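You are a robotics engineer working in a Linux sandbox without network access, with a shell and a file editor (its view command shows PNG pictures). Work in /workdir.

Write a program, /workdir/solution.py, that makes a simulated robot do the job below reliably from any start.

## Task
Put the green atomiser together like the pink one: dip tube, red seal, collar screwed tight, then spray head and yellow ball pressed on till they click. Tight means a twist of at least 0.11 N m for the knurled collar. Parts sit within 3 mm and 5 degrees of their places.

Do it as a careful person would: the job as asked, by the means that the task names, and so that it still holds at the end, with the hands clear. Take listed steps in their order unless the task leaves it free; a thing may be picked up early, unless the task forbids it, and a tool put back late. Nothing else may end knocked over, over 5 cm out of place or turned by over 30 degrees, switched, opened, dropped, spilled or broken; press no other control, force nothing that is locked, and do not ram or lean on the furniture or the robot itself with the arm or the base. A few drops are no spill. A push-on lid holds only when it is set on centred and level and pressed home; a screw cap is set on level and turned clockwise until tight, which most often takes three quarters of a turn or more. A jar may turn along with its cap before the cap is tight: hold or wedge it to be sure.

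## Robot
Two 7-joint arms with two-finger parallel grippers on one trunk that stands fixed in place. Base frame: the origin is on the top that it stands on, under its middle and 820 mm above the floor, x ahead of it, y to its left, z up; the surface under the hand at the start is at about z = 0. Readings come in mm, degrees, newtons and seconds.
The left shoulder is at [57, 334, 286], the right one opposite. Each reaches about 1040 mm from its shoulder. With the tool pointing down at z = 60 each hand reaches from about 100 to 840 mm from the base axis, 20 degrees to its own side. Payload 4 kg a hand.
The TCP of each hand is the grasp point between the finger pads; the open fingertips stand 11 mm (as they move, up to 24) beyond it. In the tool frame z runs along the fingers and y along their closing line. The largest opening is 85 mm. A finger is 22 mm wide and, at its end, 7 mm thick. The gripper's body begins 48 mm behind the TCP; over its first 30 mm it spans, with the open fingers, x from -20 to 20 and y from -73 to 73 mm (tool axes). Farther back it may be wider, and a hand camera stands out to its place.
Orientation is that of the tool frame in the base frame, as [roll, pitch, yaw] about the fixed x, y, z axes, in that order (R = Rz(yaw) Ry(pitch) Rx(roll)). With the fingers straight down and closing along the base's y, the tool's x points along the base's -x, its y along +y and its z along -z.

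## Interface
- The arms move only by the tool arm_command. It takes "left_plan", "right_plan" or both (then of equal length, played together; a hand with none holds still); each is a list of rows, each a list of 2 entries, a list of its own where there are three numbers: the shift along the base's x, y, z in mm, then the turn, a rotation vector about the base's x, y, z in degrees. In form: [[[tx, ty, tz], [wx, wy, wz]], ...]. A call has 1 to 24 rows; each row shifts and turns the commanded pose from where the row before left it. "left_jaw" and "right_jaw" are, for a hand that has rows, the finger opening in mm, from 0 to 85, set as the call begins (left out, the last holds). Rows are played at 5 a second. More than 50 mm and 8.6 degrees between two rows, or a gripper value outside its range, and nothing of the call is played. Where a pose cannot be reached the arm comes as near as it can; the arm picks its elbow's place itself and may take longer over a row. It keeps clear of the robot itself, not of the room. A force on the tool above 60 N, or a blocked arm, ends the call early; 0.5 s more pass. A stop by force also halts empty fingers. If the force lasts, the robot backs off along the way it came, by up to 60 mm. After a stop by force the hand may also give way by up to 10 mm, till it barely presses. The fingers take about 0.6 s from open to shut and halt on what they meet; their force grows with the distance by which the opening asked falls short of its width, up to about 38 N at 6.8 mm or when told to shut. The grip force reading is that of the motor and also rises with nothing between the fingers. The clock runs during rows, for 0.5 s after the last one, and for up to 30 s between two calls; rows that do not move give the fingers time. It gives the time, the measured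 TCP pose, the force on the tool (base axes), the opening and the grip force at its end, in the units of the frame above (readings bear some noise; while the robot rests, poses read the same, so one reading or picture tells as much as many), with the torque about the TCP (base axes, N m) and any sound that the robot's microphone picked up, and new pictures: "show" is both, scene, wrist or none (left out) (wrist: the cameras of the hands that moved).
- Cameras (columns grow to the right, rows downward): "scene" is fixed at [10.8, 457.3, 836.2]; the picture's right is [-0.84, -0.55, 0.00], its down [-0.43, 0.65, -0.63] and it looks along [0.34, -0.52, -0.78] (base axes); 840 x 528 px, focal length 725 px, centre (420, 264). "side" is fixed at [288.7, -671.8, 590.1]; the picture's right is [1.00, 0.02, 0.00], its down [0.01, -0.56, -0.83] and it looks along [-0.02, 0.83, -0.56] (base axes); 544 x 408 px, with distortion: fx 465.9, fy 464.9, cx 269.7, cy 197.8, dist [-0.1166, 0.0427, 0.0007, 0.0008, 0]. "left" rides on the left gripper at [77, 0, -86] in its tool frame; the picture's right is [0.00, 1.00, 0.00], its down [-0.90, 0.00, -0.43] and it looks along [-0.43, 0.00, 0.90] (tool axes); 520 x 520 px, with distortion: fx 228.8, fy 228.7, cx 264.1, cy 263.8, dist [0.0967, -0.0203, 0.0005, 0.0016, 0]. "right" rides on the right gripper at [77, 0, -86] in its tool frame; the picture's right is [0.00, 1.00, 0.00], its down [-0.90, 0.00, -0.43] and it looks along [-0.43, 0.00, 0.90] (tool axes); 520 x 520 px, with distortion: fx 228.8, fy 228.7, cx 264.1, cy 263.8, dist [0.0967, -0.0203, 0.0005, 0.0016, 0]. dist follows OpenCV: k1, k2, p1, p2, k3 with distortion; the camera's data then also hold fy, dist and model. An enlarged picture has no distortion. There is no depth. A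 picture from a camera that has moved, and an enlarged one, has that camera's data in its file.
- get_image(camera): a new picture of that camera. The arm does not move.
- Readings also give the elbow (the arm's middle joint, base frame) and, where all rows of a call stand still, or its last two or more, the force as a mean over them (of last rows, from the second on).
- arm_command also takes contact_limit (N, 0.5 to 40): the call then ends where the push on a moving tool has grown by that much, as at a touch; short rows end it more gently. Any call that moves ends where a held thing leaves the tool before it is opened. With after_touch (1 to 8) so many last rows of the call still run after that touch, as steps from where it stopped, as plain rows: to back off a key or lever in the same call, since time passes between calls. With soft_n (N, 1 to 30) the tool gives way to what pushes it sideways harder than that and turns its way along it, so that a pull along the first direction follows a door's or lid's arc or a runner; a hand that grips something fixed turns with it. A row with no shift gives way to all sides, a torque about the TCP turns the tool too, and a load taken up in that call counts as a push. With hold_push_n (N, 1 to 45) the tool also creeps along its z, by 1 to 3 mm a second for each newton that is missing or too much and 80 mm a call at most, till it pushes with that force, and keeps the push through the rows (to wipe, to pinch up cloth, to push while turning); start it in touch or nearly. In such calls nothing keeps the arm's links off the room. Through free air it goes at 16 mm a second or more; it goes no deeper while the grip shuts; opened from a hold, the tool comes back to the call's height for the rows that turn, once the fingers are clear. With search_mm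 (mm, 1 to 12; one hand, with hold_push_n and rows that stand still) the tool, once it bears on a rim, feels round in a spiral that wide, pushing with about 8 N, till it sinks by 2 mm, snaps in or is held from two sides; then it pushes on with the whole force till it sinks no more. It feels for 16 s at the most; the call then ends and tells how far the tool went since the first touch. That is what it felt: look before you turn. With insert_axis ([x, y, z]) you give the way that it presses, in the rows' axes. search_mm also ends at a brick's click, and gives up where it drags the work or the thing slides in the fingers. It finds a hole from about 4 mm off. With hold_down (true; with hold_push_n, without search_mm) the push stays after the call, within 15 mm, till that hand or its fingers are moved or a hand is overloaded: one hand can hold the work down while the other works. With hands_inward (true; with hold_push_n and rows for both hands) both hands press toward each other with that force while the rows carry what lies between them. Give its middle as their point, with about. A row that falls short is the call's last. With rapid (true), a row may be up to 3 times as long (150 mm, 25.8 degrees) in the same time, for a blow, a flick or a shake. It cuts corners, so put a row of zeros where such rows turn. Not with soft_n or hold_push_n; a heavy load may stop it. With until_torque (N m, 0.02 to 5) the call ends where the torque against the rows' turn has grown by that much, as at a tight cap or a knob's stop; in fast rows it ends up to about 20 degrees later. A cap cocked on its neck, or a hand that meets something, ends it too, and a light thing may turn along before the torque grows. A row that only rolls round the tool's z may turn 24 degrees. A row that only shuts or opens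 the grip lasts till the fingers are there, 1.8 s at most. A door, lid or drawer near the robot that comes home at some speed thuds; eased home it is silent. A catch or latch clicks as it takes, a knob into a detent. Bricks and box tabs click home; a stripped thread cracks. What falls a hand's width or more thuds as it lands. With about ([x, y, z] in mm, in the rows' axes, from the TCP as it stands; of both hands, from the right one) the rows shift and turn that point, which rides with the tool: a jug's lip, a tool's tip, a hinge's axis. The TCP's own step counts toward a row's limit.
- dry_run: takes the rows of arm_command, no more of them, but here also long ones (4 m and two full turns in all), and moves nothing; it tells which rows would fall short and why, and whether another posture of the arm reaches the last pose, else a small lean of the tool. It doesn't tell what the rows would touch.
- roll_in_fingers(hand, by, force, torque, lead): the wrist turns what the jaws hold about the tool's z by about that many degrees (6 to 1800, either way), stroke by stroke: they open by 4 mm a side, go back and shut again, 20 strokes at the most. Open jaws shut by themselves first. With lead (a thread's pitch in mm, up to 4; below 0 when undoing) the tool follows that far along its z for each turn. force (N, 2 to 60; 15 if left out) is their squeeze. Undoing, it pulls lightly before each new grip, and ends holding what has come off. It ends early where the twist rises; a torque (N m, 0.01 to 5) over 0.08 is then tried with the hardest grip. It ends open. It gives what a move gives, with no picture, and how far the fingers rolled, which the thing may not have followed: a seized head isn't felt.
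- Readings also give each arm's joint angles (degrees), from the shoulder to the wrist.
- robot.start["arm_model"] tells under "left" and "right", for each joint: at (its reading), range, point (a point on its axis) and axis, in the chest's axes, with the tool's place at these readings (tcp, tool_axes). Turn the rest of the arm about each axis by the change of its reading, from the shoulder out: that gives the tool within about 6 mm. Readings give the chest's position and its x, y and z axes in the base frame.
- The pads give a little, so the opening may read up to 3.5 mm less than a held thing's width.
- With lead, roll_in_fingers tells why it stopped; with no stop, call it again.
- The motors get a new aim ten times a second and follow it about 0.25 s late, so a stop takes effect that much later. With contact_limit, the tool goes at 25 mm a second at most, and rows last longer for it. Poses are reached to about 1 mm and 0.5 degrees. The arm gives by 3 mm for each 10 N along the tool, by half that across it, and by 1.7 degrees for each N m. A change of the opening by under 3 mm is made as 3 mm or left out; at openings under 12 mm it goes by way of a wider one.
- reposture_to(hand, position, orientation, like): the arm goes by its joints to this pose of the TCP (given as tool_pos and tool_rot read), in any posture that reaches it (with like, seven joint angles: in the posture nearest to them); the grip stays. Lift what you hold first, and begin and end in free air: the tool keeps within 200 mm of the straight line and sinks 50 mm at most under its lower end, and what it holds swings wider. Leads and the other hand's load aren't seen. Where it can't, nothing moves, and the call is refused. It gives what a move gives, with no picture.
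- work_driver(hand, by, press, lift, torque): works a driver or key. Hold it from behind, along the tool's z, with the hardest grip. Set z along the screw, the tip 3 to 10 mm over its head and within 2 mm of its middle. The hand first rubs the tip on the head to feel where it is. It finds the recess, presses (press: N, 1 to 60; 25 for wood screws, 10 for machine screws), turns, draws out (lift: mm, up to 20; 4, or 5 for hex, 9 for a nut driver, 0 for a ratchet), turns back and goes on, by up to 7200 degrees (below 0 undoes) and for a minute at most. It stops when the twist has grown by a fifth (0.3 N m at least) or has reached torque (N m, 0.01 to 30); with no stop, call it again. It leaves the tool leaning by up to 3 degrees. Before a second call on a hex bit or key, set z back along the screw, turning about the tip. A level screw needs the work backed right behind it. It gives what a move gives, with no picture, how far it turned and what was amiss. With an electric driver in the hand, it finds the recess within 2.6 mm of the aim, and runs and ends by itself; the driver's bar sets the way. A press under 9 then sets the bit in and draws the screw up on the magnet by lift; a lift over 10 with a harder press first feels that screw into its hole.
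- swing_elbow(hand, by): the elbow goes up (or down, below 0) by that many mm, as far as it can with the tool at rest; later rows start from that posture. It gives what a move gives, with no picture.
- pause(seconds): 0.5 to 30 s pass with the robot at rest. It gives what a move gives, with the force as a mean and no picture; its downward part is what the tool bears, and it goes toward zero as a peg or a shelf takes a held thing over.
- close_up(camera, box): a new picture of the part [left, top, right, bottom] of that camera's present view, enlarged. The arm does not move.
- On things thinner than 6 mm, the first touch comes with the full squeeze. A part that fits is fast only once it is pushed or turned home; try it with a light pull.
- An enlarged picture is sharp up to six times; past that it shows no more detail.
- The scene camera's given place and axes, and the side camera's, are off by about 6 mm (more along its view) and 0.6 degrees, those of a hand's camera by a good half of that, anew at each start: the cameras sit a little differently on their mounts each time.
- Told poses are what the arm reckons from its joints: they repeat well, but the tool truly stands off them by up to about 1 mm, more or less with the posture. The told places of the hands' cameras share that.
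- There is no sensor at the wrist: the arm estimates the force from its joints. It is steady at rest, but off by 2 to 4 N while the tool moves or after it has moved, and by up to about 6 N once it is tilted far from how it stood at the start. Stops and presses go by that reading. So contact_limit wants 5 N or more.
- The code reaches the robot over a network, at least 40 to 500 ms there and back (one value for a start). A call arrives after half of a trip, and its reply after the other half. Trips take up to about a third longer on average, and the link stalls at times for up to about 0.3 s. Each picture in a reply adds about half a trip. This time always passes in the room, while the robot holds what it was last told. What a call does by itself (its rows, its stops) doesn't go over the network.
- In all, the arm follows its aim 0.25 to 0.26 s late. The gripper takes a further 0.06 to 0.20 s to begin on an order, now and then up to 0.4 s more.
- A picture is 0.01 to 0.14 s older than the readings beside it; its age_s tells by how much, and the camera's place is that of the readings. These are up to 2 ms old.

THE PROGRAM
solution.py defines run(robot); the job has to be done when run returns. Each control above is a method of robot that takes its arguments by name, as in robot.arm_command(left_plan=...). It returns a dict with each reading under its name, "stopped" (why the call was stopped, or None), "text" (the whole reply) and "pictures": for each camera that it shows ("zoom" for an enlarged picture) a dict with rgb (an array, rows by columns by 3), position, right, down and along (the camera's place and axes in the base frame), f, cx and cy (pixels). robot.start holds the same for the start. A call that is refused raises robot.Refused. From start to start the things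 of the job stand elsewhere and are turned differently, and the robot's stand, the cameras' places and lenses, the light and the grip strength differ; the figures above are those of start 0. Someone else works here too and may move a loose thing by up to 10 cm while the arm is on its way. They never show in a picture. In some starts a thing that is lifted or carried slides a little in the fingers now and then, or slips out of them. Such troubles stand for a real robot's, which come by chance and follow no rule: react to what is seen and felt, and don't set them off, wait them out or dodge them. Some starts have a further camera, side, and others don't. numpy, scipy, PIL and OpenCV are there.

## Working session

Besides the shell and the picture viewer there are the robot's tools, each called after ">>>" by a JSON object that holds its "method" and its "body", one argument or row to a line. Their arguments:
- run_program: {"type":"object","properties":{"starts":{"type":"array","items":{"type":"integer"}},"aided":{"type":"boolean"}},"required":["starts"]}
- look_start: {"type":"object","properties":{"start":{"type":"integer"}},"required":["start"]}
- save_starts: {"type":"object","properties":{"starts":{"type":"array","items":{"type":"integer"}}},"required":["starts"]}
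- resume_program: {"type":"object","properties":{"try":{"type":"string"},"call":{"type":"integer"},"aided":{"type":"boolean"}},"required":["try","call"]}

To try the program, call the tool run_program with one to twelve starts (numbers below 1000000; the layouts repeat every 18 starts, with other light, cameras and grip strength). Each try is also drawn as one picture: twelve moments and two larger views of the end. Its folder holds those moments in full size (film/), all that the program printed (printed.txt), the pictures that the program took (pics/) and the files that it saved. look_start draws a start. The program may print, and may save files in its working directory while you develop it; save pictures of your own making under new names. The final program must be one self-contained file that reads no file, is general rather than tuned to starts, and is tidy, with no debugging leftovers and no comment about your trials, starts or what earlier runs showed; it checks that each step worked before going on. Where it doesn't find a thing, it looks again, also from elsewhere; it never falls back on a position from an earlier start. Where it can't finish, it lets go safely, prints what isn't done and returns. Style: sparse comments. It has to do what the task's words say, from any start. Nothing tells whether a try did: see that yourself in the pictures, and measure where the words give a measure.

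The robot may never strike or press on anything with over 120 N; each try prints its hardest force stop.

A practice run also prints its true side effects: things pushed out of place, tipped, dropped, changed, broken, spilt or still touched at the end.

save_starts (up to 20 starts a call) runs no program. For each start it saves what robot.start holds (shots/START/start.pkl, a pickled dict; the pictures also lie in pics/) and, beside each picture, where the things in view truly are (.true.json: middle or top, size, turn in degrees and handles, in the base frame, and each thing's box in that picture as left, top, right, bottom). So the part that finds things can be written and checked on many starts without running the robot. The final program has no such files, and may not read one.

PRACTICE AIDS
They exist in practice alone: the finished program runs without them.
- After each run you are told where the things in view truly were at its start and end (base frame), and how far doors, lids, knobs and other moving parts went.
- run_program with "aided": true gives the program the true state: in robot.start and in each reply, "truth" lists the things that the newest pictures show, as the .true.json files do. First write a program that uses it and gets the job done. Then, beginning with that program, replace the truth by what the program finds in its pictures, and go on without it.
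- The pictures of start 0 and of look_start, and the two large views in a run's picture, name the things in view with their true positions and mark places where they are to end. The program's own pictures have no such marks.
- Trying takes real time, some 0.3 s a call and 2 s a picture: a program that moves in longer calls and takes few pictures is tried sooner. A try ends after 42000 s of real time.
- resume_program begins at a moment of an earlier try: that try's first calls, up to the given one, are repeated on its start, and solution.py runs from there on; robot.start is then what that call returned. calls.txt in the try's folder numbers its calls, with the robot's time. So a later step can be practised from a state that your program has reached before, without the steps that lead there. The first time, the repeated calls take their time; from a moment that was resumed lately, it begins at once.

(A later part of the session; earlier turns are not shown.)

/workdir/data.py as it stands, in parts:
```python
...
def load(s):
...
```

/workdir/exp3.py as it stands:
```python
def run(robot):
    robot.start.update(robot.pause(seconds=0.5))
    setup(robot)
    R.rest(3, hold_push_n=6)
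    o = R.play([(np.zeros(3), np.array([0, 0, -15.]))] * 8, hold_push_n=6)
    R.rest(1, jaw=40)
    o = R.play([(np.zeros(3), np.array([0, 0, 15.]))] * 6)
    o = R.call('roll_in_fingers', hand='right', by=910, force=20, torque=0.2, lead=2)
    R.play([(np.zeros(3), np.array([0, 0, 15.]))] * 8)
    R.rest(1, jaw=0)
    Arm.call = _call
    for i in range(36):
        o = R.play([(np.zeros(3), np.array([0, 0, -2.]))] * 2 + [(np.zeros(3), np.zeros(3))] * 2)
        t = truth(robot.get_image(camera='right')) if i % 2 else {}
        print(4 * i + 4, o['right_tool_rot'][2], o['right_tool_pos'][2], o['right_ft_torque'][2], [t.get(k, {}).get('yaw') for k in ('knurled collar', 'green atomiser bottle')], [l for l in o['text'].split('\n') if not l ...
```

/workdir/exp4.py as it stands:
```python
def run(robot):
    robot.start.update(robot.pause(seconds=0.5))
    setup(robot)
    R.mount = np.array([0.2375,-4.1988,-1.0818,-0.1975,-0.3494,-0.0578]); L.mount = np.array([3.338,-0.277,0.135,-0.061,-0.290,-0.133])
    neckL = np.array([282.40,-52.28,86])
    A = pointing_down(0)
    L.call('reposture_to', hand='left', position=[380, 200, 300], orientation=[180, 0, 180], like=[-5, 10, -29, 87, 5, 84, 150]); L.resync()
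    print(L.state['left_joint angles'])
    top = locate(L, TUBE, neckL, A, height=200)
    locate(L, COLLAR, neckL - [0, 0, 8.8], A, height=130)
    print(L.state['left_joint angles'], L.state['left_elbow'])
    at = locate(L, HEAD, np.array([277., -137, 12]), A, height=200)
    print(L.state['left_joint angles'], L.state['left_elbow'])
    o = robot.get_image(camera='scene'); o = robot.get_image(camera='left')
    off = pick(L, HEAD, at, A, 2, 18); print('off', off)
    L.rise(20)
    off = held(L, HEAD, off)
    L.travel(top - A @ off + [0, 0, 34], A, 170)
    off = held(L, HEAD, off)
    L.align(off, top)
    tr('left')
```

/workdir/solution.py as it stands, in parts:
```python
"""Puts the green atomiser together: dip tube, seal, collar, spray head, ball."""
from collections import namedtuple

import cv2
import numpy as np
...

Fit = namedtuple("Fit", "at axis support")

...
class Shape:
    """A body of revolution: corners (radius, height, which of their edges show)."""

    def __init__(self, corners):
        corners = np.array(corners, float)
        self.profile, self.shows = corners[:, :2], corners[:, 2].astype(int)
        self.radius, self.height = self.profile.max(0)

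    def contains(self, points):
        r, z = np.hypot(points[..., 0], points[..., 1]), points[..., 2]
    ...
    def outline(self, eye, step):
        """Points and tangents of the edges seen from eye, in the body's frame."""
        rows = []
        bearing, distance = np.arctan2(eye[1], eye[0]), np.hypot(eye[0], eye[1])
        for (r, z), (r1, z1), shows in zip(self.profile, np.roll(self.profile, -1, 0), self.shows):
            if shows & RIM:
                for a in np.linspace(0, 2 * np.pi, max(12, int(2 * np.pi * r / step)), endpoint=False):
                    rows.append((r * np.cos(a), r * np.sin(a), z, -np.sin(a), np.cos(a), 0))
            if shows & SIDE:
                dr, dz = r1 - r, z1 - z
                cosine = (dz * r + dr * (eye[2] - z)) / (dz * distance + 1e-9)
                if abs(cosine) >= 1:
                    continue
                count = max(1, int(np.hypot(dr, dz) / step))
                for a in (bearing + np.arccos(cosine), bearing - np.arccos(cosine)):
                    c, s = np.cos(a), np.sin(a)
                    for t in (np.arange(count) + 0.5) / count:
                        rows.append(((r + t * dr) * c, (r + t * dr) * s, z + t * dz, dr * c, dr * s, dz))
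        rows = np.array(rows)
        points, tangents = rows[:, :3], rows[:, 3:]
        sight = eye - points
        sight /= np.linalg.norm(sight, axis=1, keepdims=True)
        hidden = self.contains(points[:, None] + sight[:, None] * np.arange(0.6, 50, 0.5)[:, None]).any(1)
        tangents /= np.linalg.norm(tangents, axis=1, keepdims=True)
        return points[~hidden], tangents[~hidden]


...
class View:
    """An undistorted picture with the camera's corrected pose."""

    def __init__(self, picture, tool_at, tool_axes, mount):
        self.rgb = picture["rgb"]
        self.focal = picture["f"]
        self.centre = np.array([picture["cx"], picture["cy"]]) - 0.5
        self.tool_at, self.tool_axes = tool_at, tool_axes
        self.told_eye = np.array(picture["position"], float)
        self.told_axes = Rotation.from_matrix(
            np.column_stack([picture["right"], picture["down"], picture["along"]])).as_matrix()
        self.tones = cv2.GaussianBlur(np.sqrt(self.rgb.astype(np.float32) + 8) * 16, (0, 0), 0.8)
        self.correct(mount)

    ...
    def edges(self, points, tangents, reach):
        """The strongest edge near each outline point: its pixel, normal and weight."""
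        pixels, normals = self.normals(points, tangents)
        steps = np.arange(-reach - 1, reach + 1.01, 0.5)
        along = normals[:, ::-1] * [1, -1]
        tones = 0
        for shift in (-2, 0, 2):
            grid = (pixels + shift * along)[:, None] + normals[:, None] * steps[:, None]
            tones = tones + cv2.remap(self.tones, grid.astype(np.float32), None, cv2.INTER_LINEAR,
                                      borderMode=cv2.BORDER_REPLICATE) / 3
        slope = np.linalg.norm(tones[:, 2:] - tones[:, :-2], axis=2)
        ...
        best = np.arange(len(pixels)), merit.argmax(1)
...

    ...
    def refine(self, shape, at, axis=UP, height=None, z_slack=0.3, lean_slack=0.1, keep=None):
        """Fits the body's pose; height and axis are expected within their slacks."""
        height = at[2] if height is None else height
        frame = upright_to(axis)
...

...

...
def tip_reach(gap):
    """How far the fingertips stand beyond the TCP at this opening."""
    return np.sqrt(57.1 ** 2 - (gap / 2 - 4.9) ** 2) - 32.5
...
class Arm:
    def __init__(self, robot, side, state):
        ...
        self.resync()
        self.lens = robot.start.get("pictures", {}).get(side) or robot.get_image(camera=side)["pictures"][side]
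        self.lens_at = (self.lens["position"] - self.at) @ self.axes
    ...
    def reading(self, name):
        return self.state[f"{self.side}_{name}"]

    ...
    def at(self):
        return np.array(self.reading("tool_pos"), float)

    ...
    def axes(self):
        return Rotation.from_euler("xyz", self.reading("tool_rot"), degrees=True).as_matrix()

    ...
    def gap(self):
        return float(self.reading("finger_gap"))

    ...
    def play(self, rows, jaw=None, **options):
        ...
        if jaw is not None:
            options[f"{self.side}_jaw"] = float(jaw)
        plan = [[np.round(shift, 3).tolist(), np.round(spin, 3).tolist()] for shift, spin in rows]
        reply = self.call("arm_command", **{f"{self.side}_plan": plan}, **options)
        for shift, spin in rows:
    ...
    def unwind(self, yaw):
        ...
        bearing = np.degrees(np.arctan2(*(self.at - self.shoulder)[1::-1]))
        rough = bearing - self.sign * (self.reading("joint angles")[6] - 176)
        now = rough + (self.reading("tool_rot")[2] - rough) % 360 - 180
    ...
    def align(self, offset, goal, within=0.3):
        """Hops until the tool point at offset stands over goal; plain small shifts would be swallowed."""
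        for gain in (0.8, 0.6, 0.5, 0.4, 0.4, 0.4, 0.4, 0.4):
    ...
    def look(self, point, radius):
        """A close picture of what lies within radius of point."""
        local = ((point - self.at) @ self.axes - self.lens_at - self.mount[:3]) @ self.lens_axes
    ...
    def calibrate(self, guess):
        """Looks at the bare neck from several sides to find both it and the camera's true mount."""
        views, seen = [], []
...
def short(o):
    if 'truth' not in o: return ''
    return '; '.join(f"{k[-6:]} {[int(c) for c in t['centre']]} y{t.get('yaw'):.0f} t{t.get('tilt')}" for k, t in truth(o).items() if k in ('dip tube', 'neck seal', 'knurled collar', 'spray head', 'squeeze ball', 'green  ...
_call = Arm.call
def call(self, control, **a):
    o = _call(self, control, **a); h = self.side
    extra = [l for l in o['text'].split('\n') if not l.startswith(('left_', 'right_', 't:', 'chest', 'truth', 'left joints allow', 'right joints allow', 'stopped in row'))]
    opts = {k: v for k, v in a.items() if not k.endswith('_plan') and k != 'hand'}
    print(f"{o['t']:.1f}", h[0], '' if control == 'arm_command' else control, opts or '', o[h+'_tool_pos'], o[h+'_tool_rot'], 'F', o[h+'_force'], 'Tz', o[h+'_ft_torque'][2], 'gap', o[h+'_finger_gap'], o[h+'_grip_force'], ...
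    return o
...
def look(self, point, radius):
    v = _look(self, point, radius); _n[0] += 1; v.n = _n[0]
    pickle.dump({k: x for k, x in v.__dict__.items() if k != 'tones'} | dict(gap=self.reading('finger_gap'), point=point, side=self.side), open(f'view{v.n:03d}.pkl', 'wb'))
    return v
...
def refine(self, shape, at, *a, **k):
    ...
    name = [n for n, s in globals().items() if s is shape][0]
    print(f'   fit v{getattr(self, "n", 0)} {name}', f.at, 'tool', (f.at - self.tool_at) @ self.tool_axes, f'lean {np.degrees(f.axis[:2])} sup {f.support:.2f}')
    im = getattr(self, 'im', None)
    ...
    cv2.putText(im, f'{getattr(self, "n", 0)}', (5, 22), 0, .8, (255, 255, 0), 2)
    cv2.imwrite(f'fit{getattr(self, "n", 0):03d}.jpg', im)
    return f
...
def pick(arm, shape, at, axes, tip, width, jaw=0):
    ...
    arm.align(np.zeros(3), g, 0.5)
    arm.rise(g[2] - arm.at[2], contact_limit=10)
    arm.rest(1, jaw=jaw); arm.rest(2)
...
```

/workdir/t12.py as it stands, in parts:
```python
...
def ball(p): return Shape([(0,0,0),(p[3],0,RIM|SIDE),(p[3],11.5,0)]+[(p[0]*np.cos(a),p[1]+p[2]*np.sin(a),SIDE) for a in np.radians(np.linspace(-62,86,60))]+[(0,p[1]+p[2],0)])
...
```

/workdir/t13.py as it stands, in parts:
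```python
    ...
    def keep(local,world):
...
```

View /workdir/v/a.png

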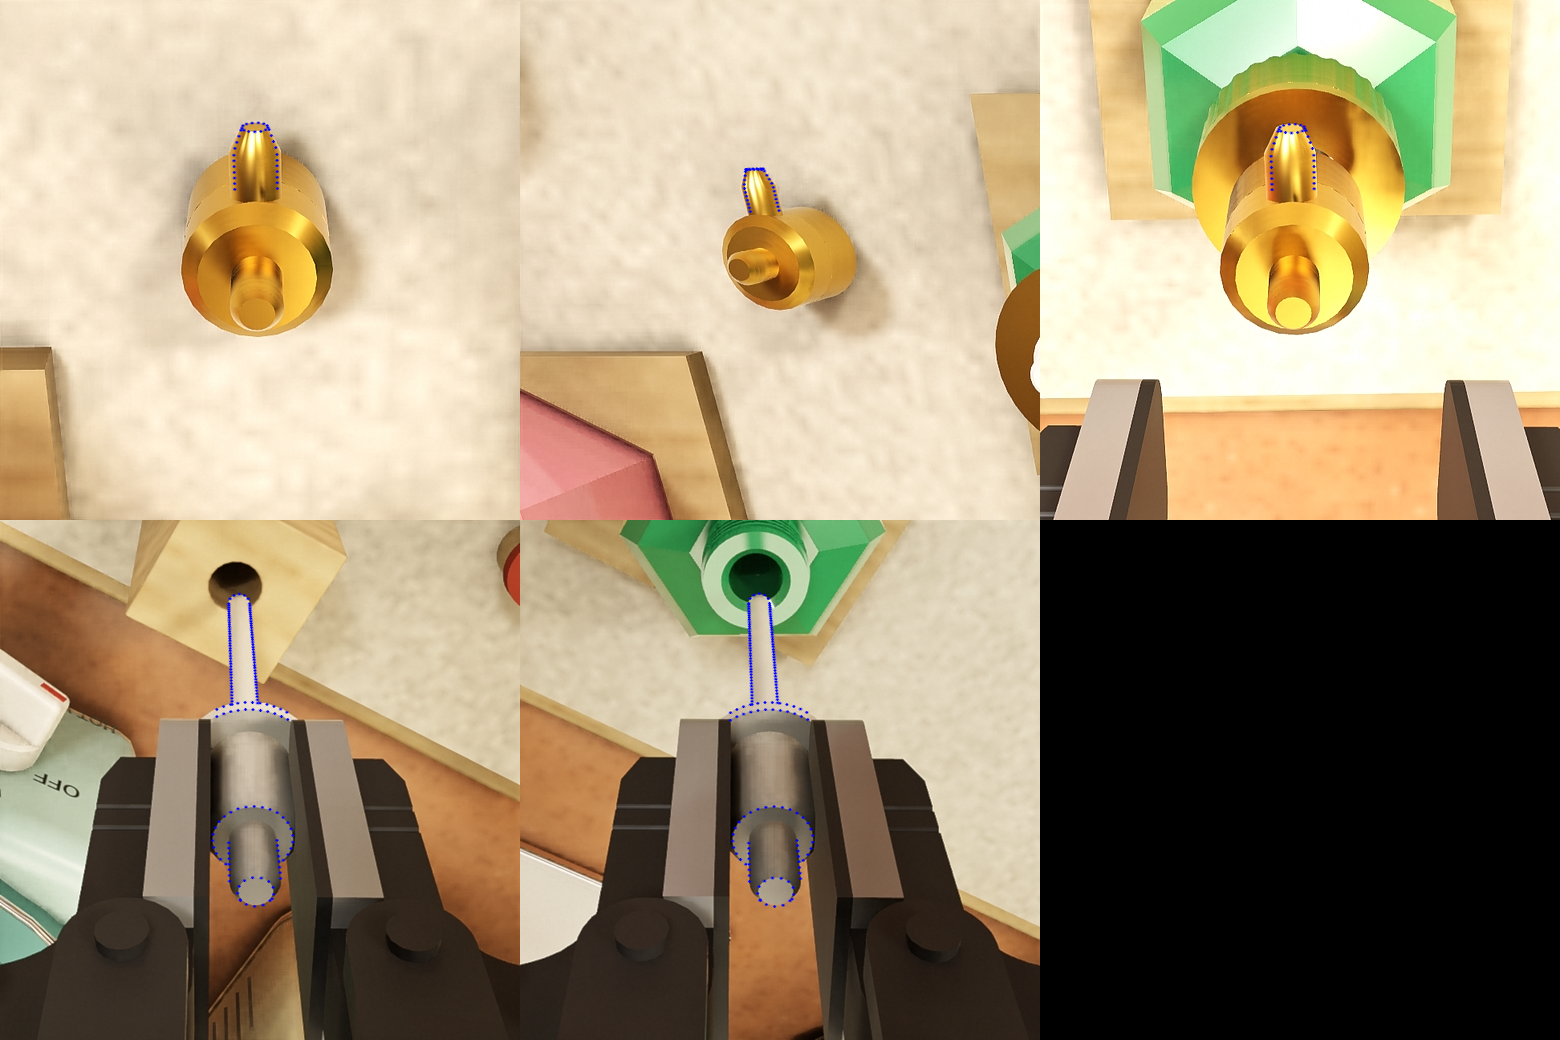

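```bash
cd /workdir && cat > main.py <<'E'
"""Puts the green atomiser together: dip tube, seal, collar, spray head, ball.

Parts are spotted by colour with the hand cameras and then measured by fitting their outlines.
"""
import re
from collections import namedtuple

import cv2
import numpy as np
from scipy.optimize import least_squares
from scipy.spatial.transform import Rotation

UP = np.array([0.0, 0.0, 1.0])
STILL = np.zeros(3)
LEVEL = np.array([1.0, 1.0, 0.0])
TABLE_Z, BOARD_Z, TRAVEL_Z = 0.0, 12.0, 215.0
LOOKOUTS = ((330, 150), (330, -100), (260, 20), (380, -30))
MAX_PUSH = 48.0
COLLAR_TORQUE = 0.2
RIM, SIDE = 1, 2

Fit = namedtuple("Fit", "at axis support")


class Retry(Exception):
    """The step went wrong in a way that a fresh start on it can mend."""


class Unfinished(Exception):
    """The job cannot go on."""


def turn(vector):
    return Rotation.from_rotvec(vector, degrees=True).as_matrix()


def spin_between(first, second):
    return Rotation.from_matrix(second @ first.T).as_rotvec(degrees=True)


def pointing_down(yaw):
    return turn(UP * yaw) @ np.diag([-1.0, 1.0, -1.0])


def upright_to(axis):
    cross = np.cross(UP, axis)
    sine = np.linalg.norm(cross)
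    return np.eye(3) if sine < 1e-9 else turn(cross / sine * np.degrees(np.arctan2(sine, axis[2])))


def lean(axis):
    return np.degrees(np.arccos(np.clip(axis[2], -1, 1)))


def apart(a, b):
    return float(np.hypot(a[0] - b[0], a[1] - b[1]))


def at_height(point, z):
    return np.array([point[0], point[1], z], float)


def grid(span, step, first=(1, 0, 0), second=(0, 1, 0)):
    ticks = np.arange(-span, span + step / 2, step)
    return (ticks[:, None, None] * np.array(first) + ticks[None, :, None] * np.array(second)).reshape(-1, 3)


def tip_reach(gap):
    """How far the fingertips stand beyond the TCP at this opening."""
    return np.sqrt(57.1 ** 2 - (gap / 2 - 4.9) ** 2) - 32.5


class Shape:
    """A body of revolution: corners (radius, height, which of their edges show)."""

    def __init__(self, corners, roughness=1.0):
        corners = np.array(corners, float)
        self.profile, self.shows, self.roughness = corners[:, :2], corners[:, 2].astype(int), roughness
        self.radius, self.top = self.profile.max(0)
        self.bottom = self.profile[:, 1].min()

    def contains(self, points):
        r, z = np.hypot(points[..., 0], points[..., 1]), points[..., 2]
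        inside = np.zeros(r.shape, bool)
        for (r0, z0), (r1, z1) in zip(self.profile, np.roll(self.profile, -1, 0)):
            if z0 != z1:
                inside ^= ((z0 > z) != (z1 > z)) & (r < r0 + (z - z0) * (r1 - r0) / (z1 - z0))
        return inside

    def outline(self, eye, step):
        """Points and tangents of the edges seen from eye, in the body's frame."""
        rows = []
        bearing, distance = np.arctan2(eye[1], eye[0]), np.hypot(eye[0], eye[1])
        for (r, z), (r1, z1), shows in zip(self.profile, np.roll(self.profile, -1, 0), self.shows):
            if shows & RIM:
                for a in np.linspace(0, 2 * np.pi, max(12, int(2 * np.pi * r / step)), endpoint=False):
                    rows.append((r * np.cos(a), r * np.sin(a), z, -np.sin(a), np.cos(a), 0))
            if shows & SIDE:
                dr, dz = r1 - r, z1 - z
                cosine = (dz * r + dr * (eye[2] - z)) / (dz * distance + 1e-9)
                if abs(cosine) >= 1:
                    continue
                count = max(1, int(np.hypot(dr, dz) / step))
                for a in (bearing + np.arccos(cosine), bearing - np.arccos(cosine)):
                    c, s = np.cos(a), np.sin(a)
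                    for t in (np.arange(count) + 0.5) / count:
                        rows.append(((r + t * dr) * c, (r + t * dr) * s, z + t * dz, dr * c, dr * s, dz))
        rows = np.array(rows)
        points, tangents = rows[:, :3], rows[:, 3:]
        sight = eye - points
        sight /= np.linalg.norm(sight, axis=1, keepdims=True)
        hidden = self.contains(points[:, None] + sight[:, None] * np.arange(0.6, 60, 0.5)[:, None]).any(1)
        tangents /= np.linalg.norm(tangents, axis=1, keepdims=True)
        return points[~hidden], tangents[~hidden]


class Oval(Shape):
    """An ellipsoid on a cylindrical foot."""

    def __init__(self, foot, radius, middle, half_length, roughness):
        arc = [(radius * np.cos(a), middle + half_length * np.sin(a), 0) for a in np.radians(np.linspace(-62, 90, 20))]
        super().__init__([(0, 0, 0), (foot, 0, RIM | SIDE), (foot, arc[0][1], 0)] + arc, roughness)
        self.middle, self.halves = UP * middle, np.array([radius, radius, half_length])

    def outline(self, eye, step):
        points, tangents = super().outline(eye, step)
        eye = (eye - self.middle) / self.halves
        distance = np.linalg.norm(eye)
        first, second = upright_to(eye / distance).T[:2]
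        a = np.linspace(0, 2 * np.pi, int(2 * np.pi * self.radius / step), endpoint=False)[:, None]
        circle = eye / distance ** 2 + np.sqrt(1 - distance ** -2) * (np.cos(a) * first + np.sin(a) * second)
        along = (np.cos(a) * second - np.sin(a) * first) * self.halves
        return (np.vstack([points, circle * self.halves + self.middle]),
                np.vstack([tangents, along / np.linalg.norm(along, axis=1, keepdims=True)]))


PUMP = [(9.5, 0, RIM | SIDE), (9.5, 2, RIM), (6, 2, SIDE), (6, 16.5, SIDE), (5, 18, RIM), (3, 18, SIDE),
        (3, 26.3, SIDE), (2.1, 27.8, RIM), (0, 27.8, 0)]
NOZZLE, NOZZLE_Z = Shape([(0, 9, 0), (2.75, 9, SIDE), (2.75, 14, SIDE), (1.5, 17, RIM), (0, 17, 0)]), 14.0

# patch: colour, height, inner and outer radius by which it is spotted; rests: heights at which it may wait;
# seat: its height when fitted; entry: it has found its way in once this low; width, tips: how it is gripped;
# shoulder: height and jaw opening for a push from above; whole: its shape with what shows only in the hand.
Part = namedtuple("Part", "name shape patch rests seat entry width tips shoulder clicks whole",
                  defaults=(0, 0, 0, None, False, None))

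BOTTLE = Part("bottle", Shape([(10.5, -9, 0), (10.5, 0, RIM), (6.95, 0, RIM), (5.45, -1.5, RIM), (5.45, -9, 0)]),
              ("green", 55, 0, 28), rests=(86,), seat=86)
TUBE = Part("dip tube", Shape([(0, 0, 0)] + PUMP), ("white", 74, 0, 8), rests=(70,), seat=86, entry=88,
            width=12, tips=4, whole=Shape([(0, -56, 0), (2, -56, RIM | SIDE), (2, 0, 0)] + PUMP))
SEAL = Part("seal", Shape([(6.55, 0, 0), (9.8, 0, RIM | SIDE), (9.8, 4, RIM), (6.55, 4, RIM)]),
            ("red", 27, 6, 10), rests=(24, BOARD_Z, TABLE_Z), seat=88, entry=103.4, width=19.7, tips=-0.3,
            shoulder=(4, 14))
COLLAR = Part("collar", Shape([(6.75, 0, 0), (15.05, 0, RIM | SIDE), (15.05, 17, RIM), (6.75, 17, RIM)]),
              ("yellow", 25, 7, 15), rests=(BOARD_Z, TABLE_Z), seat=77.2, entry=84.8, width=30, tips=3)
HEAD = Part("spray head", Shape([(0, 0, 0), (8.97, 0, RIM | SIDE), (8.97, 17, RIM | SIDE), (6.97, 19, RIM),
                                 (3, 19, SIDE), (3, 26, SIDE), (2, 27.5, RIM), (0, 27.5, 0)]),
            ("yellow", 26, 0, 9), rests=(BOARD_Z, TABLE_Z), seat=104, entry=112.4, width=18, tips=2,
            shoulder=(19, 0), clicks=True)
BALL = Part("ball", Oval(6.9, 16.5, 28.5, 20.1, roughness=2.5), ("yellow", 40, 0, 16), rests=(BOARD_Z, TABLE_Z),
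            seat=123, entry=128, width=31, tips=19, shoulder=(48, 0), clicks=True)
STEPS = (TUBE, SEAL, COLLAR, HEAD, BALL)


def colours(rgb):
    logs = np.log(rgb.astype(np.float32) + 4)
    warm, gold = logs[..., 0] - logs[..., 1], logs[..., 1] - logs[..., 2]
    lit = rgb.max(-1) > 35
    return {"green": lit & (warm < -0.2) & (gold > 0.2),
            "red": lit * np.clip((warm - 0.25) / 0.35, 0, 1) * (warm > gold) * (gold > 0.1),
            "yellow": lit & (warm > 0.05) & (gold > warm + 0.33),
            "white": (rgb.max(-1) > 70) & (np.abs(warm) < 0.22) & (np.abs(gold) < 0.36),
            "wood": np.clip(gold, 0, 0.45) * (warm < 0.33) * (gold < 0.8)}


def ring_mean(mask, inner, outer):
    ticks = np.arange(-int(outer), int(outer) + 1)
    radius = np.hypot(*np.meshgrid(ticks, ticks))
    kernel = ((radius >= inner) & (radius <= outer)).astype(np.float32)
    return cv2.filter2D(mask.astype(np.float32), -1, kernel / kernel.sum(), borderType=cv2.BORDER_CONSTANT)


class View:
    """An undistorted picture with the camera's corrected pose."""

    def __init__(self, picture, tool_at, tool_axes, mount):
        self.rgb = picture["rgb"]
        self.focal = picture["f"]
        self.centre = np.array([picture["cx"], picture["cy"]]) - 0.5
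        self.tool_at, self.tool_axes = tool_at, tool_axes
        self.told_eye = np.array(picture["position"], float)
        self.told_axes = Rotation.from_matrix(
            np.column_stack([picture["right"], picture["down"], picture["along"]])).as_matrix()
        self.correct(mount)
        self.prepare()

    def correct(self, mount):
        self.eye = self.told_eye + self.tool_axes @ mount[:3]
        self.axes = turn(self.tool_axes @ mount[3:]) @ self.told_axes

    def prepare(self):
        self.tones = cv2.GaussianBlur(np.sqrt(self.rgb.astype(np.float32) + 8) * 16, (0, 0), 0.8)
        gx = cv2.Sobel(self.tones, cv2.CV_32F, 1, 0) / 8
        gy = cv2.Sobel(self.tones, cv2.CV_32F, 0, 1) / 8
        xx, xy, yy = (cv2.GaussianBlur((a * b).sum(2), (0, 0), 1.2) for a, b in ((gx, gx), (gx, gy), (gy, gy)))
        self.directions = np.dstack([xx - yy, 2 * xy]) / (xx + yy + 16)[..., None]

    def project(self, points):
        local = (points - self.eye) @ self.axes
        return self.centre + self.focal * local[..., :2] / local[..., 2:]

    def spot(self, part):
        """Places on the bench that have the part's colour and size, with their scores."""
        colour, z, inner, outer = part.patch
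        xs, ys = np.meshgrid(np.arange(90.0, 490), np.arange(-400.0, 430))
        points = np.dstack([xs, ys, np.full_like(xs, z)])
        masks = colours(cv2.remap(self.rgb, self.project(points).astype(np.float32), None, cv2.INTER_LINEAR))
        score = ring_mean(masks[colour], inner, outer)
        if colour == "white":
            centre, block, beyond = (ring_mean(masks["wood"], *band) for band in ((0, 8), (11, 18), (26, 45)))
            score *= 8 * (block - np.maximum(centre, beyond))
        else:
            score -= ring_mean(masks[colour], 1.1 * outer + 2, 1.1 * outer + 8)
            if inner:
                score -= 0.3 * ring_mean(masks[colour], 0, inner - 2)
        score *= 0.3 + 0.7 * ring_mean(masks["white"], outer + 15, outer + 30)
        found = []
        while len(found) < 4 and score.max() > 0.15:
            best = np.unravel_index(score.argmax(), score.shape)
            found.append((float(score[best]), points[best]))
            score[np.hypot(xs - xs[best], ys - ys[best]) < 25] = 0
        return found

    def outline(self, shape, at, axis, step, keep=None):
        frame = upright_to(axis)
        points, tangents = shape.outline((self.eye - at) @ frame, step)
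        points, tangents = points @ frame.T + at, tangents @ frame.T
        kept = slice(None) if keep is None else keep(points)
        return points[kept], tangents[kept]

    def normals(self, points, tangents):
        pixels = self.project(points)
        along = self.project(points + 0.1 * tangents) - pixels
        along /= np.linalg.norm(along, axis=-1, keepdims=True) + 1e-12
        return pixels, np.stack([-along[..., 1], along[..., 0]], -1)

    def edges(self, points, tangents, reach):
        """The strongest edge near each outline point: its pixel, normal and weight."""
        pixels, normals = self.normals(points, tangents)
        steps = np.arange(-reach - 1, reach + 1.01, 0.5)
        along = normals[:, ::-1] * [1, -1]
        tones = 0
        for shift in (-2, 0, 2):
            samples = (pixels + shift * along)[:, None] + normals[:, None] * steps[:, None]
            tones = tones + cv2.remap(self.tones, samples.astype(np.float32), None, cv2.INTER_LINEAR,
                                      borderMode=cv2.BORDER_REPLICATE) / 3
        slope = np.linalg.norm(tones[:, 2:] - tones[:, :-2], axis=2)
        before, middle, after, steps = slope[:, :-2], slope[:, 1:-1], slope[:, 2:], steps[2:-2]
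        merit = np.sqrt(middle) * np.exp(-(steps / reach) ** 2) * ((middle >= after) & (middle > before))
        best = np.arange(len(pixels)), merit.argmax(1)
        bend = np.minimum(before[best] - 2 * middle[best] + after[best], -1e-6)
        offset = steps[best[1]] + 0.25 * (before[best] - after[best]) / bend
        framed = ((pixels > 3) & (pixels < np.array(self.rgb.shape[1::-1]) - 4)).all(1)
        weight = np.clip((middle[best] - 2) / 5, 0, 1) * (merit[best] > 0) * framed
        return pixels + normals * np.where(weight > 0, offset, 0)[:, None], normals, weight

    def search(self, shape, guess, offsets, axis=UP, keep=None):
        """The score and place, among guess plus offsets, where the picture's edges run best along the outline."""
        points, tangents = self.outline(shape, guess, axis, 1.0, keep)
        normals = self.normals(points, tangents)[1]
        wanted = np.column_stack([normals[:, 0] ** 2 - normals[:, 1] ** 2, 2 * normals[:, 0] * normals[:, 1]])
        field = self.directions if shape.roughness == 1 else cv2.GaussianBlur(self.directions, (0, 0), shape.roughness)
        scores = []
        for batch in np.array_split(offsets, len(offsets) // 4000 + 1):
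            samples = self.project(points + batch[:, None]).astype(np.float32)
            scores.append((cv2.remap(field, samples, None, cv2.INTER_LINEAR) * wanted).sum(2).mean(1))
        scores = np.concatenate(scores)
        return float(scores.max()), guess + offsets[scores.argmax()]

    def refine(self, shape, at, axis=UP, height=None, z_slack=0.1, lean_slack=0.1, keep=None):
        """Fits the body's pose; height and axis are expected within their slacks."""
        height = at[2] if height is None else height
        frame = upright_to(axis)
        pose = np.r_[at, 0.0, 0.0]
        for reach in np.array([6, 4, 3, 2, 2]) * shape.roughness:
            tilt = frame @ turn([pose[3], pose[4], 0])
            points, tangents = self.outline(shape, pose[:3], tilt[:, 2], 0.7, keep)
            found, normals, weight = self.edges(points, tangents, reach)
            local = (points - pose[:3]) @ tilt

            def misses(q):
                moved = local @ (frame @ turn([q[3], q[4], 0])).T + q[:3]
                return ((self.project(moved) - found) * normals).sum(1)

            for _ in range(3):
                trust = 0.3 / shape.roughness * weight / np.sqrt(1 + (misses(pose) * 4 / reach) ** 2)
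                pose = least_squares(
                    lambda q: np.r_[trust * misses(q), (q[2] - height) / z_slack, q[3:] / lean_slack,
                                    (q[:2] - at[:2]) / 10],
                    pose, method="lm", max_nfev=30).x
        support = float(np.mean((np.abs(misses(pose)) < 1.2 * shape.roughness) * weight))
        return Fit(pose[:3], (frame @ turn([pose[3], pose[4], 0]))[:, 2], support)

    def standing(self, shape, guess, span, heights):
        """Fits an upright body within span of guess, at whichever of the heights suits it."""
        at = self.search(shape, guess, grid(span, 0.25 + span / 100))[1]
        if len(heights) > 1:
            at = self.refine(shape, at, z_slack=15).at
            z = min(heights, key=lambda height: abs(height - at[2]))
            at = self.eye + (at - self.eye) * (z - self.eye[2]) / (at[2] - self.eye[2])
        return self.refine(shape, at)

    def nozzle_bearing(self, head_at):
        def score(bearing):
            return self.search(NOZZLE, head_at + UP * NOZZLE_Z, STILL[None], turn(UP * bearing)[:, 0])[0]

        rough = max(range(0, 360, 3), key=score)
        near = np.arange(rough - 5, rough + 6)
        scores = np.array([score(bearing) for bearing in near])
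        return float(np.average(near, weights=np.maximum(scores - scores.max() + 0.15, 0)))


class Arm:
    def __init__(self, robot, side, state):
        self.robot, self.side, self.state = robot, side, state
        self.sign = 1 if side == "left" else -1
        self.shoulder = np.array([60.0, 335.0 * self.sign, 286.0])
        self.mount = np.zeros(6)
        self.load = self.hold = None
        self.lens = state["pictures"][side]
        self.lens_at = (self.lens["position"] - self.at) @ self.axes
        self.lens_axes = self.axes.T @ np.column_stack([self.lens[k] for k in ("right", "down", "along")])
        self.aim, self.aim_axes = self.at, self.axes

    def reading(self, name):
        return self.state[f"{self.side}_{name}"]

    @property
    def at(self):
        return np.array(self.reading("tool_pos"), float)

    @property
    def axes(self):
        return Rotation.from_euler("xyz", self.reading("tool_rot"), degrees=True).as_matrix()

    @property
    def push(self):
        return float(self.reading("force")[2])

    @property
    def gap(self):
        return float(self.reading("finger_gap"))

    @property
    def load_at(self):
        return self.at + self.axes @ self.hold.at

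    @property
    def yaw(self):
        """The hand's yaw, counted on past a half turn as its last joint has gone."""
        rough = self.bearing(self.at) - self.sign * (self.reading("joint angles")[6] - 176)
        return rough + (self.reading("tool_rot")[2] - rough) % 360 - 180

    def bearing(self, point):
        return np.degrees(np.arctan2(point[1] - self.shoulder[1], point[0] - self.shoulder[0]))

    def easy_yaw(self, point, wish=0.0):
        """The yaw nearest to wish that keeps the last joint off its stop."""
        return self.sign * max(self.sign * wish, self.sign * self.bearing(point) + 15)

    def call(self, control, **arguments):
        reply = getattr(self.robot, control)(**arguments)
        self.state.update(reply)
        return reply

    def play(self, rows, jaw=None, **options):
        """Plays (shift, spin) rows and tracks the commanded pose, which the readings only scatter around."""
        if jaw is not None:
            options[f"{self.side}_jaw"] = float(jaw)
        plan = [[np.round(shift, 3).tolist(), np.round(spin, 3).tolist()] for shift, spin in rows]
        reply = self.call("arm_command", **{f"{self.side}_plan": plan}, **options)
        for shift, spin in rows:
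            self.aim, self.aim_axes = self.aim + shift, turn(spin) @ self.aim_axes
        if reply["stopped"]:
            self.aim[2] = self.at[2]
        if reply["stopped"] or abs(self.push) < 7:
            self.resync()
        if self.load and self.gap < self.load.width - 5:
            name, self.load = self.load.name, None
            raise Retry(f"the {name} slipped out of the fingers")
        return reply

    def resync(self):
        if np.linalg.norm(self.aim - self.at) > 3.5:
            self.aim = self.at
        if np.linalg.norm(spin_between(self.aim_axes, self.axes)) > 2:
            self.aim_axes = self.axes

    def move(self, at, axes=None, step=40.0, **options):
        shift = np.asarray(at, float) - self.aim
        spin = STILL if axes is None else spin_between(self.aim_axes, axes)
        count = int(max(1, np.ceil(np.linalg.norm(shift) / step), np.ceil(np.linalg.norm(spin) / 8)))
        for done in range(0, count, 24):
            reply = self.play([(shift / count, spin / count)] * min(24, count - done), **options)
            if reply["stopped"]:
                break
        return reply

    def rise(self, by, step=20.0, **options):
        return self.move(self.aim + UP * by, step=step, **options)

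    def descend(self, by, step=3.0):
        return self.rise(-by, step, contact_limit=7)

    def set_jaw(self, opening):
        self.play([(STILL, STILL)], jaw=opening)

    def roll_to(self, yaw):
        by = yaw - self.yaw
        count = int(abs(by) // 20 + 1)
        self.play([(STILL, UP * by / count)] * count)

    def align(self, offset, goal, within):
        """Hops until the tool point at offset stands over goal; plain small shifts would be swallowed."""
        for gain in (0.7, 0.5, 0.4, 0.3, 0.3, 0.3):
            miss = (goal - self.at - self.axes @ offset) * LEVEL
            if np.linalg.norm(miss) < within:
                break
            self.play([(gain * miss + 4 * UP, STILL), (-4 * UP, STILL)])

    def ceiling(self, point):
        return min(TRAVEL_Z, np.sqrt(max(715 ** 2 - apart(point, self.shoulder) ** 2, 150 ** 2)) - 23)

    def travel(self, point, yaw=None, z=None, **options):
        """Goes up, then across to stand over point."""
        if self.aim[2] < self.ceiling(self.aim) - 2:
            self.move(at_height(self.aim, self.ceiling(self.aim)))
        yaw = self.easy_yaw(point) if yaw is None else yaw
        if abs(yaw - self.yaw) > 170:
            self.roll_to((yaw + self.yaw) / 2)
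        goal = at_height(point, z or self.ceiling(point))
        self.move(goal, pointing_down(yaw), **options)
        return np.linalg.norm(self.at - goal) < 8

    def park(self):
        place = np.array([330.0, 540.0 * self.sign, 240.0])
        if apart(self.at, place) > 20:
            self.travel(place, self.sign * 70, place[2])

    def look(self, point, radius):
        """A close picture of what lies within radius of point."""
        local = ((point - self.at) @ self.axes - self.lens_at - self.mount[:3]) @ self.lens_axes
        flat = local[:2] / local[2]
        k1, k2 = self.lens.get("dist", np.zeros(5))[:2]
        flat *= 1 + k1 * (flat @ flat) + k2 * (flat @ flat) ** 2
        centre = np.array([self.lens["cx"], self.lens["cy"]]) + self.lens["f"] * flat
        size = np.array(self.lens["rgb"].shape[1::-1])
        half = int(np.clip(self.lens["f"] * radius / local[2], size[0] / 12 + 1, size.min() / 2))
        u, v = np.clip(centre, half, size - half).astype(int).tolist()
        reply = self.robot.close_up(camera=self.side, box=[u - half, v - half, u + half, v + half])
        return View(reply["pictures"]["zoom"], self.at, self.axes, self.mount)

    def calibrate(self, neck):
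        """Looks at the bare neck from several sides to find both it and the camera's true mount."""
        shape, sights = BOTTLE.shape, []
        for yaw, distance in ((-10, 210), (-10, 125), (60, 125), (130, 125), (60, 200)):
            axes = pointing_down(self.sign * yaw)
            self.move(neck - axes @ (self.lens_at + distance * self.lens_axes[:, 2]), axes)
            view = self.look(neck, 32)
            fit = view.refine(shape, view.search(shape, neck, grid(16, 0.3))[1], z_slack=5)
            if fit.support < 0.5:
                raise Retry("the bottle is no longer where it was")
            points, tangents = view.outline(shape, fit.at, UP, 1.0)
            sights.append((view, points - fit.at, *view.edges(points, tangents, 2)))

        def misses(q):
            rows = [q[:3] / 3, q[3:6] / 0.35, [(q[8] - BOTTLE.seat) / 0.1]]
            for view, points, found, normals, weight in sights:
                view.correct(q[:6])
                rows.append(0.15 * weight * ((view.project(points + q[6:]) - found) * normals).sum(1))
            return np.concatenate(rows)

        best = least_squares(misses, np.r_[np.zeros(6), neck], loss="soft_l1")
        if np.mean(np.abs(best.fun)) > 0.15 * 4:
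            raise Retry("the views of the bottle disagree")
        self.mount = best.x[:6]
        return best.x[6:]

    def past_fingers(self, points):
        """Which points the hand's camera sees without a finger in front of or right beside them."""
        local, lens = (points - self.at) @ self.axes, self.lens_at + self.mount[:3]
        beyond = local[:, 2] - tip_reach(self.gap)
        crossing = local[:, 0] + (lens[0] - local[:, 0]) * beyond / (local[:, 2] - lens[2])
        return (np.abs(local[:, 1]) < self.gap / 2 - 0.7) | ((beyond > 0) & (crossing > 11.5))

    def check_load(self):
        """Measures anew how the held part sits in the fingers."""
        shape = self.load.whole or self.load.shape
        guess, axis = self.load_at, self.axes @ self.hold.axis
        view = self.look(guess + axis * (shape.top + shape.bottom / 2) / 2, 38)
        offsets = grid(8, 0.3, self.axes[:, 0], self.axes[:, 2])
        tries = []
        for tilt in (0, -3, 3, -7, 7, -12, 12, -18, 18):
            tilted = turn(self.axes[:, 1] * tilt) @ axis
            score, at = view.search(shape, guess, offsets, tilted, self.past_fingers)
            tries.append((score - 0.004 * abs(tilt), at, tilted))
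        _, at, axis = max(tries, key=lambda entry: entry[0])
        fit = view.refine(shape, at, axis, guess[2], z_slack=2.5, lean_slack=2.5, keep=self.past_fingers)
        if fit.support > 0.45:
            self.hold = Fit((fit.at - self.at) @ self.axes, fit.axis @ self.axes, fit.support)

    def bring(self, goal, **options):
        """Moves the held part to goal, setting it upright if it leans in the fingers."""
        axes, axis = self.aim_axes, self.aim_axes @ self.hold.axis
        if lean(axis) > (1.2 if self.load.whole else 3):
            axes = upright_to(axis).T @ axes
        return self.move(goal - axes @ self.hold.at, axes, **options)

    def press(self, lowest):
        """Pushes straight down in small steps, and eases off again; tells whether something clicked."""
        line, start, steer, clicked = self.at, self.aim, STILL, False
        while not clicked and self.push < MAX_PUSH and self.at[2] > lowest and self.at[2] - self.aim[2] < 32:
            steer = 0.5 * steer + 0.75 * (line - self.at) * LEVEL
            reply = self.move(at_height(start + steer, self.aim[2] - 2))
            clicked = bool(re.search(r"heard:.*(snap|click)", reply["text"]))
            if reply["stopped"]:
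                break
        reply = self.move(at_height(start, self.at[2]))
        return clicked or bool(re.search(r"heard:.*(snap|click)", reply["text"]))

    def release(self):
        part, self.load = self.load, None
        self.set_jaw(part.width + 14)


class Job:
    def __init__(self, robot):
        state = dict(robot.start)
        self.arms = [Arm(robot, side, state) for side in ("left", "right")]
        self.arm = self.arms[0]
        self.overviews, self.stack = [], [BOTTLE]
        self.centre = self.taken_from = None

    def use(self, arm):
        for other in self.arms:
            if other is not arm:
                other.park()
        self.arm = arm

    def survey(self, lookouts):
        for lookout in lookouts:
            self.arm.travel(lookout, z=270, jaw=None if self.arm.load else 85)
            self.overviews.append(self.arm.look(at_height(lookout, 30) - [30, 0, 0], 260))

    def sightings(self, part):
        """Likely places of the part: from the pictures so far, then from fresh ones taken elsewhere."""
        for lookouts, count in (((), 1), (LOOKOUTS[:2], 3), (LOOKOUTS[2:], 4)):
            if lookouts:
                self.overviews = []
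                self.survey(lookouts)
            places = []
            for _, place in sorted((entry for view in self.overviews for entry in view.spot(part)),
                                   key=lambda entry: -entry[0]):
                fitted = part.name != BOTTLE.name and apart(place, self.centre) < 45
                if not fitted and all(apart(place, other) > 22 for other in places):
                    places.append(place)
            yield from places[:count]

    def find(self, part, either_hand=True):
        """Brings a hand over the part; gives its place and the picture that shows it."""
        for place in self.sightings(part):
            if either_hand:
                self.use(min(self.arms, key=lambda arm: abs(apart(place, arm.shoulder) - 480)))
            if self.arm.travel(place):
                guess = at_height(place, part.rests[0])
                view = self.arm.look(guess + UP * part.shape.top / 2, 50)
                fit = view.standing(part.shape, guess, 25, part.rests)
                if fit.support > 0.5:
                    return fit.at, view
        raise Unfinished(f"the {part.name} was not found")

    def prepare(self):
        self.use(self.arms[0])
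        self.survey(LOOKOUTS[:2])
        for arm in self.arms:
            self.use(arm)
            self.persist(self.calibrate)

    def calibrate(self):
        self.centre = self.arm.calibrate(self.find(BOTTLE, either_hand=False)[0])

    def sight_stack(self):
        """Stands over the bottle and measures where its topmost part is."""
        arm, last = self.arm, self.stack[-1]
        guess = at_height(self.centre, last.seat)
        fit = arm.look(guess + UP * last.shape.top / 2, 32).standing(last.shape, guess, 5, (last.seat,))
        self.centre = fit.at
        if fit.support < 0.4:
            self.centre = self.find(BOTTLE._replace(shape=last.shape, rests=(last.seat,)), either_hand=False)[0]
        return self.centre

    def pick(self, part):
        at, view = self.find(part)
        arm = self.arm
        yaw = arm.yaw
        if part is HEAD:
            yaw = view.nozzle_bearing(at) - 180
        arm.travel(at, yaw, jaw=part.width + 14)
        arm.move(at + UP * (part.shape.top + 34))
        fit = arm.look(at + UP * part.shape.top / 2, 32).standing(part.shape, at, 6, part.rests)
        if fit.support < 0.45:
            raise Retry(f"the {part.name} is no longer where it was")
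        grip = fit.at + UP * (part.tips + tip_reach(part.width))
        arm.align(STILL, grip, 0.5)
        arm.descend(arm.at[2] - grip[2], step=5)
        if arm.at[2] > grip[2] + 2.5:
            raise Retry(f"the fingers met something beside the {part.name}")
        arm.set_jaw(0)
        if abs(arm.gap - part.width) > 3:
            arm.set_jaw(part.width + 14)
            raise Retry(f"the fingers did not close on the {part.name}")
        arm.load, arm.hold = part, Fit(((fit.at - arm.at) @ arm.axes) * [1, 0, 1], UP @ arm.axes, 1.0)
        self.taken_from = fit.at
        arm.rise(20 - (part.whole or part.shape).bottom, step=10)
        return yaw

    def set_on(self, part, yaw):
        """Lowers the held part onto the bottle until it has found its way in."""
        arm = self.arm
        clear = max(done.seat + done.shape.top for done in self.stack) + 5 - (part.whole or part.shape).bottom
        for nudge in (0, 0, 1.5, -1.5):
            arm.travel(self.centre, yaw)
            goal = self.sight_stack() + nudge * arm.axes[:, 0]
            arm.bring(at_height(goal, clear + 8))
            arm.check_load()
            arm.bring(at_height(goal, clear))
            arm.align(arm.hold.at, goal, 0.4)
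            arm.descend(arm.load_at[2] - part.seat + 2)
            if arm.load_at[2] < part.entry:
                return
            arm.rise(clear - arm.load_at[2], step=10)
        raise Unfinished(f"the {part.name} would not go on")

    def height_of(self, part):
        """Lifts the open hand off the part on the bottle and measures how high that sits."""
        arm, shape = self.arm, part.shape
        seat = at_height(self.centre, part.seat)
        arm.move(at_height(arm.aim, max(part.entry + shape.top, 114) + 34), step=15)
        view = arm.look(seat + UP * (shape.top + part.entry - part.seat) / 2, 34)
        heights = np.arange(-2, part.entry - part.seat + 3, 0.3)
        offsets = (grid(1.2, 0.3)[:, None] + heights[:, None] * UP).reshape(-1, 3)
        fit = view.refine(shape, view.search(shape, seat, offsets)[1], z_slack=3)
        if fit.support < 0.35:
            raise Retry(f"the {part.name} is not on the bottle")
        return fit.at[2]

    def drop_in(self, part):
        self.arm.release()
        if self.height_of(part) > part.seat + 2:
            raise Unfinished(f"the {part.name} is not all the way in")

    def press_on(self, part):
        arm = self.arm
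        beyond = 2.5 if part.clicks else 0.6
        clicked = arm.press(arm.at[2] - arm.load_at[2] + part.seat - beyond)
        arm.release()
        shoulder, jaw = part.shoulder
        for pushes_left in (2, 1, 0):
            height = self.height_of(part)
            if height < part.seat + 2 * part.shape.roughness and (clicked or not part.clicks):
                return
            if pushes_left:
                reach = shoulder + tip_reach(jaw)
                arm.move(at_height(self.centre, arm.aim[2]), pointing_down(arm.yaw))
                arm.align(STILL, self.centre, 0.4)
                arm.descend(arm.at[2] - height - reach - 3.5)
                arm.set_jaw(jaw)
                clicked |= arm.press(part.seat + reach - 3)
                arm.rise(2, jaw=part.width + 14)
        raise Unfinished(f"the {part.name} did not go home")

    def screw_down(self, part):
        arm = self.arm
        yaw, pivot = arm.yaw, arm.axes @ arm.hold.at
        arm.play([(STILL, STILL)] * 3, hold_push_n=6)
        arm.play([(STILL, -15 * UP)] * 8, hold_push_n=6, about=pivot.tolist())
        grip = arm.load_at[2] + part.tips + tip_reach(part.width)
        arm.aim = arm.at - UP * arm.push / 3
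        arm.release()
        arm.move(at_height(self.centre, grip), pointing_down(arm.yaw))
        stalls = 0
        for _ in range(8):
            reply = arm.call("roll_in_fingers", hand=arm.side, by=500, force=20, torque=COLLAR_TORQUE, lead=2)
            stalled = "torque" in (reply["stopped"] or "")
            stalls = stalls + 1 if stalled and reply["fingers rolled"] < 15 else int(stalled)
            if stalls == 2:
                break
        arm.aim, arm.aim_axes = arm.at, arm.axes
        arm.rise(45)
        arm.roll_to(yaw)
        if stalls < 2 or self.height_of(part) > part.seat + 1.5:
            raise Unfinished(f"the {part.name} is not tight")

    def fit(self, part):
        self.set_on(part, self.pick(part))
        fasten = self.screw_down if part is COLLAR else self.press_on if part.shoulder else self.drop_in
        fasten(part)
        self.stack.append(part)

    def persist(self, step, *arguments):
        for _ in range(4):
            try:
                return step(*arguments)
            except Retry as trouble:
                print(f"{trouble}; trying again")
                self.overviews = []
        raise Unfinished("too many tries")

    def finish(self):
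        """Puts back whatever is still held and takes the hands clear."""
        arm = self.arm
        try:
            if arm.load:
                arm.travel(self.taken_from)
                arm.bring(self.taken_from + UP * (20 - (arm.load.whole or arm.load.shape).bottom))
                arm.descend(arm.load_at[2] - self.taken_from[2] + 2)
                arm.release()
        except Retry as trouble:
            print(trouble)
        arm.move(at_height(arm.aim, max(arm.aim[2], arm.ceiling(arm.aim))))
        arm.park()


def run(robot):
    job = Job(robot)
    try:
        job.prepare()
        for part in STEPS:
            job.persist(job.fit, part)
        print("The atomiser is put together.")
    except (Unfinished, robot.Refused) as trouble:
        print(f"Stopped: {trouble}. Not done: {', '.join(part.name for part in STEPS[len(job.stack) - 1:])}.")
    job.finish()
E
cat > dev2.py <<'E'


import pickle, builtins
np.set_printoptions(precision=2, suppress=True, linewidth=170)
_log = open('log.txt', 'w')
def log(*a): builtins.print(*a, file=_log); _log.flush()
def print(*a): builtins.print(*a); log('>>>', *a)
_n = [0, 0]
def truth(o):
    t = o['truth']; t = t['things'] if isinstance(t, dict) else t
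    return {x['name']: x for x in t}
def short(o):
    if 'truth' not in o: return ''
    return '; '.join(f"{k[-6:]} {[int(c) for c in t['centre']]} y{t.get('yaw'):.0f} t{t.get('tilt')}" for k, t in truth(o).items() if k in ('dip tube', 'neck seal', 'knurled collar', 'spray head', 'squeeze ball', 'green atomiser bottle'))
_call = Arm.call
def call(self, control, **a):
    o = _call(self, control, **a); h = self.side; _n[1] += 1
    extra = [l[:150] for l in o['text'].split('\n') if not l.startswith(('left_', 'right_', 't:', 'chest', 'truth', 'left joints allow', 'right joints allow', 'stopped'))]
    opts = {k.replace(h + '_', '').replace('contact_limit', 'cl'): v for k, v in a.items() if not k.endswith('_plan') and k not in ('hand', 'about')}
    r = o[h + '_tool_rot']; tilt = f' tilt{(r[0] % 360 - 180):.1f},{r[1]:.1f}' if max(abs(r[0] % 360 - 180), abs(r[1])) > 0.8 else ''
    stop = (o['stopped'] or '')
    log(f"#{_n[1]} {o['t']:.0f}s", h[0], '' if control == 'arm_command' else control[:4], opts or '', o[h+'_tool_pos'], f'y{self.yaw:.0f}{tilt}', 'F', [round(x) for x in o[h+'_force']], 'gap', o[h+'_finger_gap'], 'TOUCH' if 'changed by as much' in stop else stop[:200], extra or '', '  J', [round(x) for x in o[h+'_joint angles']], [round(x) for x in o[h+'_elbow']])
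    return o
Arm.call = call
_look = Arm.look
def look(self, point, radius):
    v = _look(self, point, radius); _n[0] += 1; _n[1] += 1; v.n = _n[0]
    pickle.dump({k: x for k, x in v.__dict__.items() if k not in ('tones', 'directions')} | dict(gap=self.gap, point=point, side=self.side), open(f'view{v.n:03d}.pkl', 'wb'))
    cv2.imwrite(f'fit{v.n:03d}.jpg', v.rgb[..., ::-1])
    return v
Arm.look = look
_refine = View.refine
def refine(self, shape, at, *a, **k):
    f = _refine(self, shape, at, *a, **k)
    name = ([p.name for p in (BOTTLE,) + STEPS if shape in (p.shape, p.whole)] + ['?'])[0]
    log(f'   fit v{getattr(self, "n", 0)} {name}', f.at, 'tool', (f.at - self.tool_at) @ self.tool_axes, f'lean {np.degrees(f.axis @ self.tool_axes)[:2].round(1)} sup {f.support:.2f}', 'HELD' if k.get('keep') else f"zs{k.get('z_slack', 0)}")
    im = self.rgb[..., ::-1].copy()
    for u in self.project(self.outline(shape, f.at, f.axis, 1.2, k.get('keep'))[0]):
        cv2.circle(im, tuple(np.round(u * 8).astype(int).tolist()), 6, (255, 0, 0), -1, cv2.LINE_AA, 3)
    cv2.putText(im, f'{getattr(self, "n", 0)} {f.support:.2f}', (5, 25), 0, .9, (255, 255, 0), 2)
    cv2.imwrite(f'fit{getattr(self, "n", 0):03d}.jpg', im)
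    return f
View.refine = refine
_spot = View.spot
def spot(self, part):
    r = _spot(self, part); log(f'   spot v{self.n} {part.name}', [(round(s, 2), int(p[0]), int(p[1])) for s, p in r]); return r
View.spot = spot
_cal = Arm.calibrate
def cal(self, neck):
    r = _cal(self, neck); log('   MOUNT', self.side, self.mount.round(3).tolist(), r.round(2).tolist()); return r
Arm.calibrate = cal
for _m in ('pick', 'set_on', 'drop_in', 'press_on', 'screw_down'):
    def _wrap(f, m):
        def g(self, part, *a):
            log('==', m, part.name, *a); return f(self, part, *a)
        return g
    setattr(Job, _m, _wrap(getattr(Job, _m), _m))
E
cat > lg.sh <<'E'
#!/bin/bash
# lg.sh NNN [j]
if [ "$2" = j ]; then cat runs/$1*/log.txt; else sed -E 's/  J \[.*//' runs/$1*/log.txt; fi | sed -E "s/, /,/g; s/  +/ /g; s/\[ /[/g; s/'//g"
E
cat main.py dev2.py > solution.py && python3 -c "import ast;ast.parse(open('solution.py').read())" && python3 -m pyflakes main.py 2>&1 | head
```

```text
python3.13: No module named pyflakes
```

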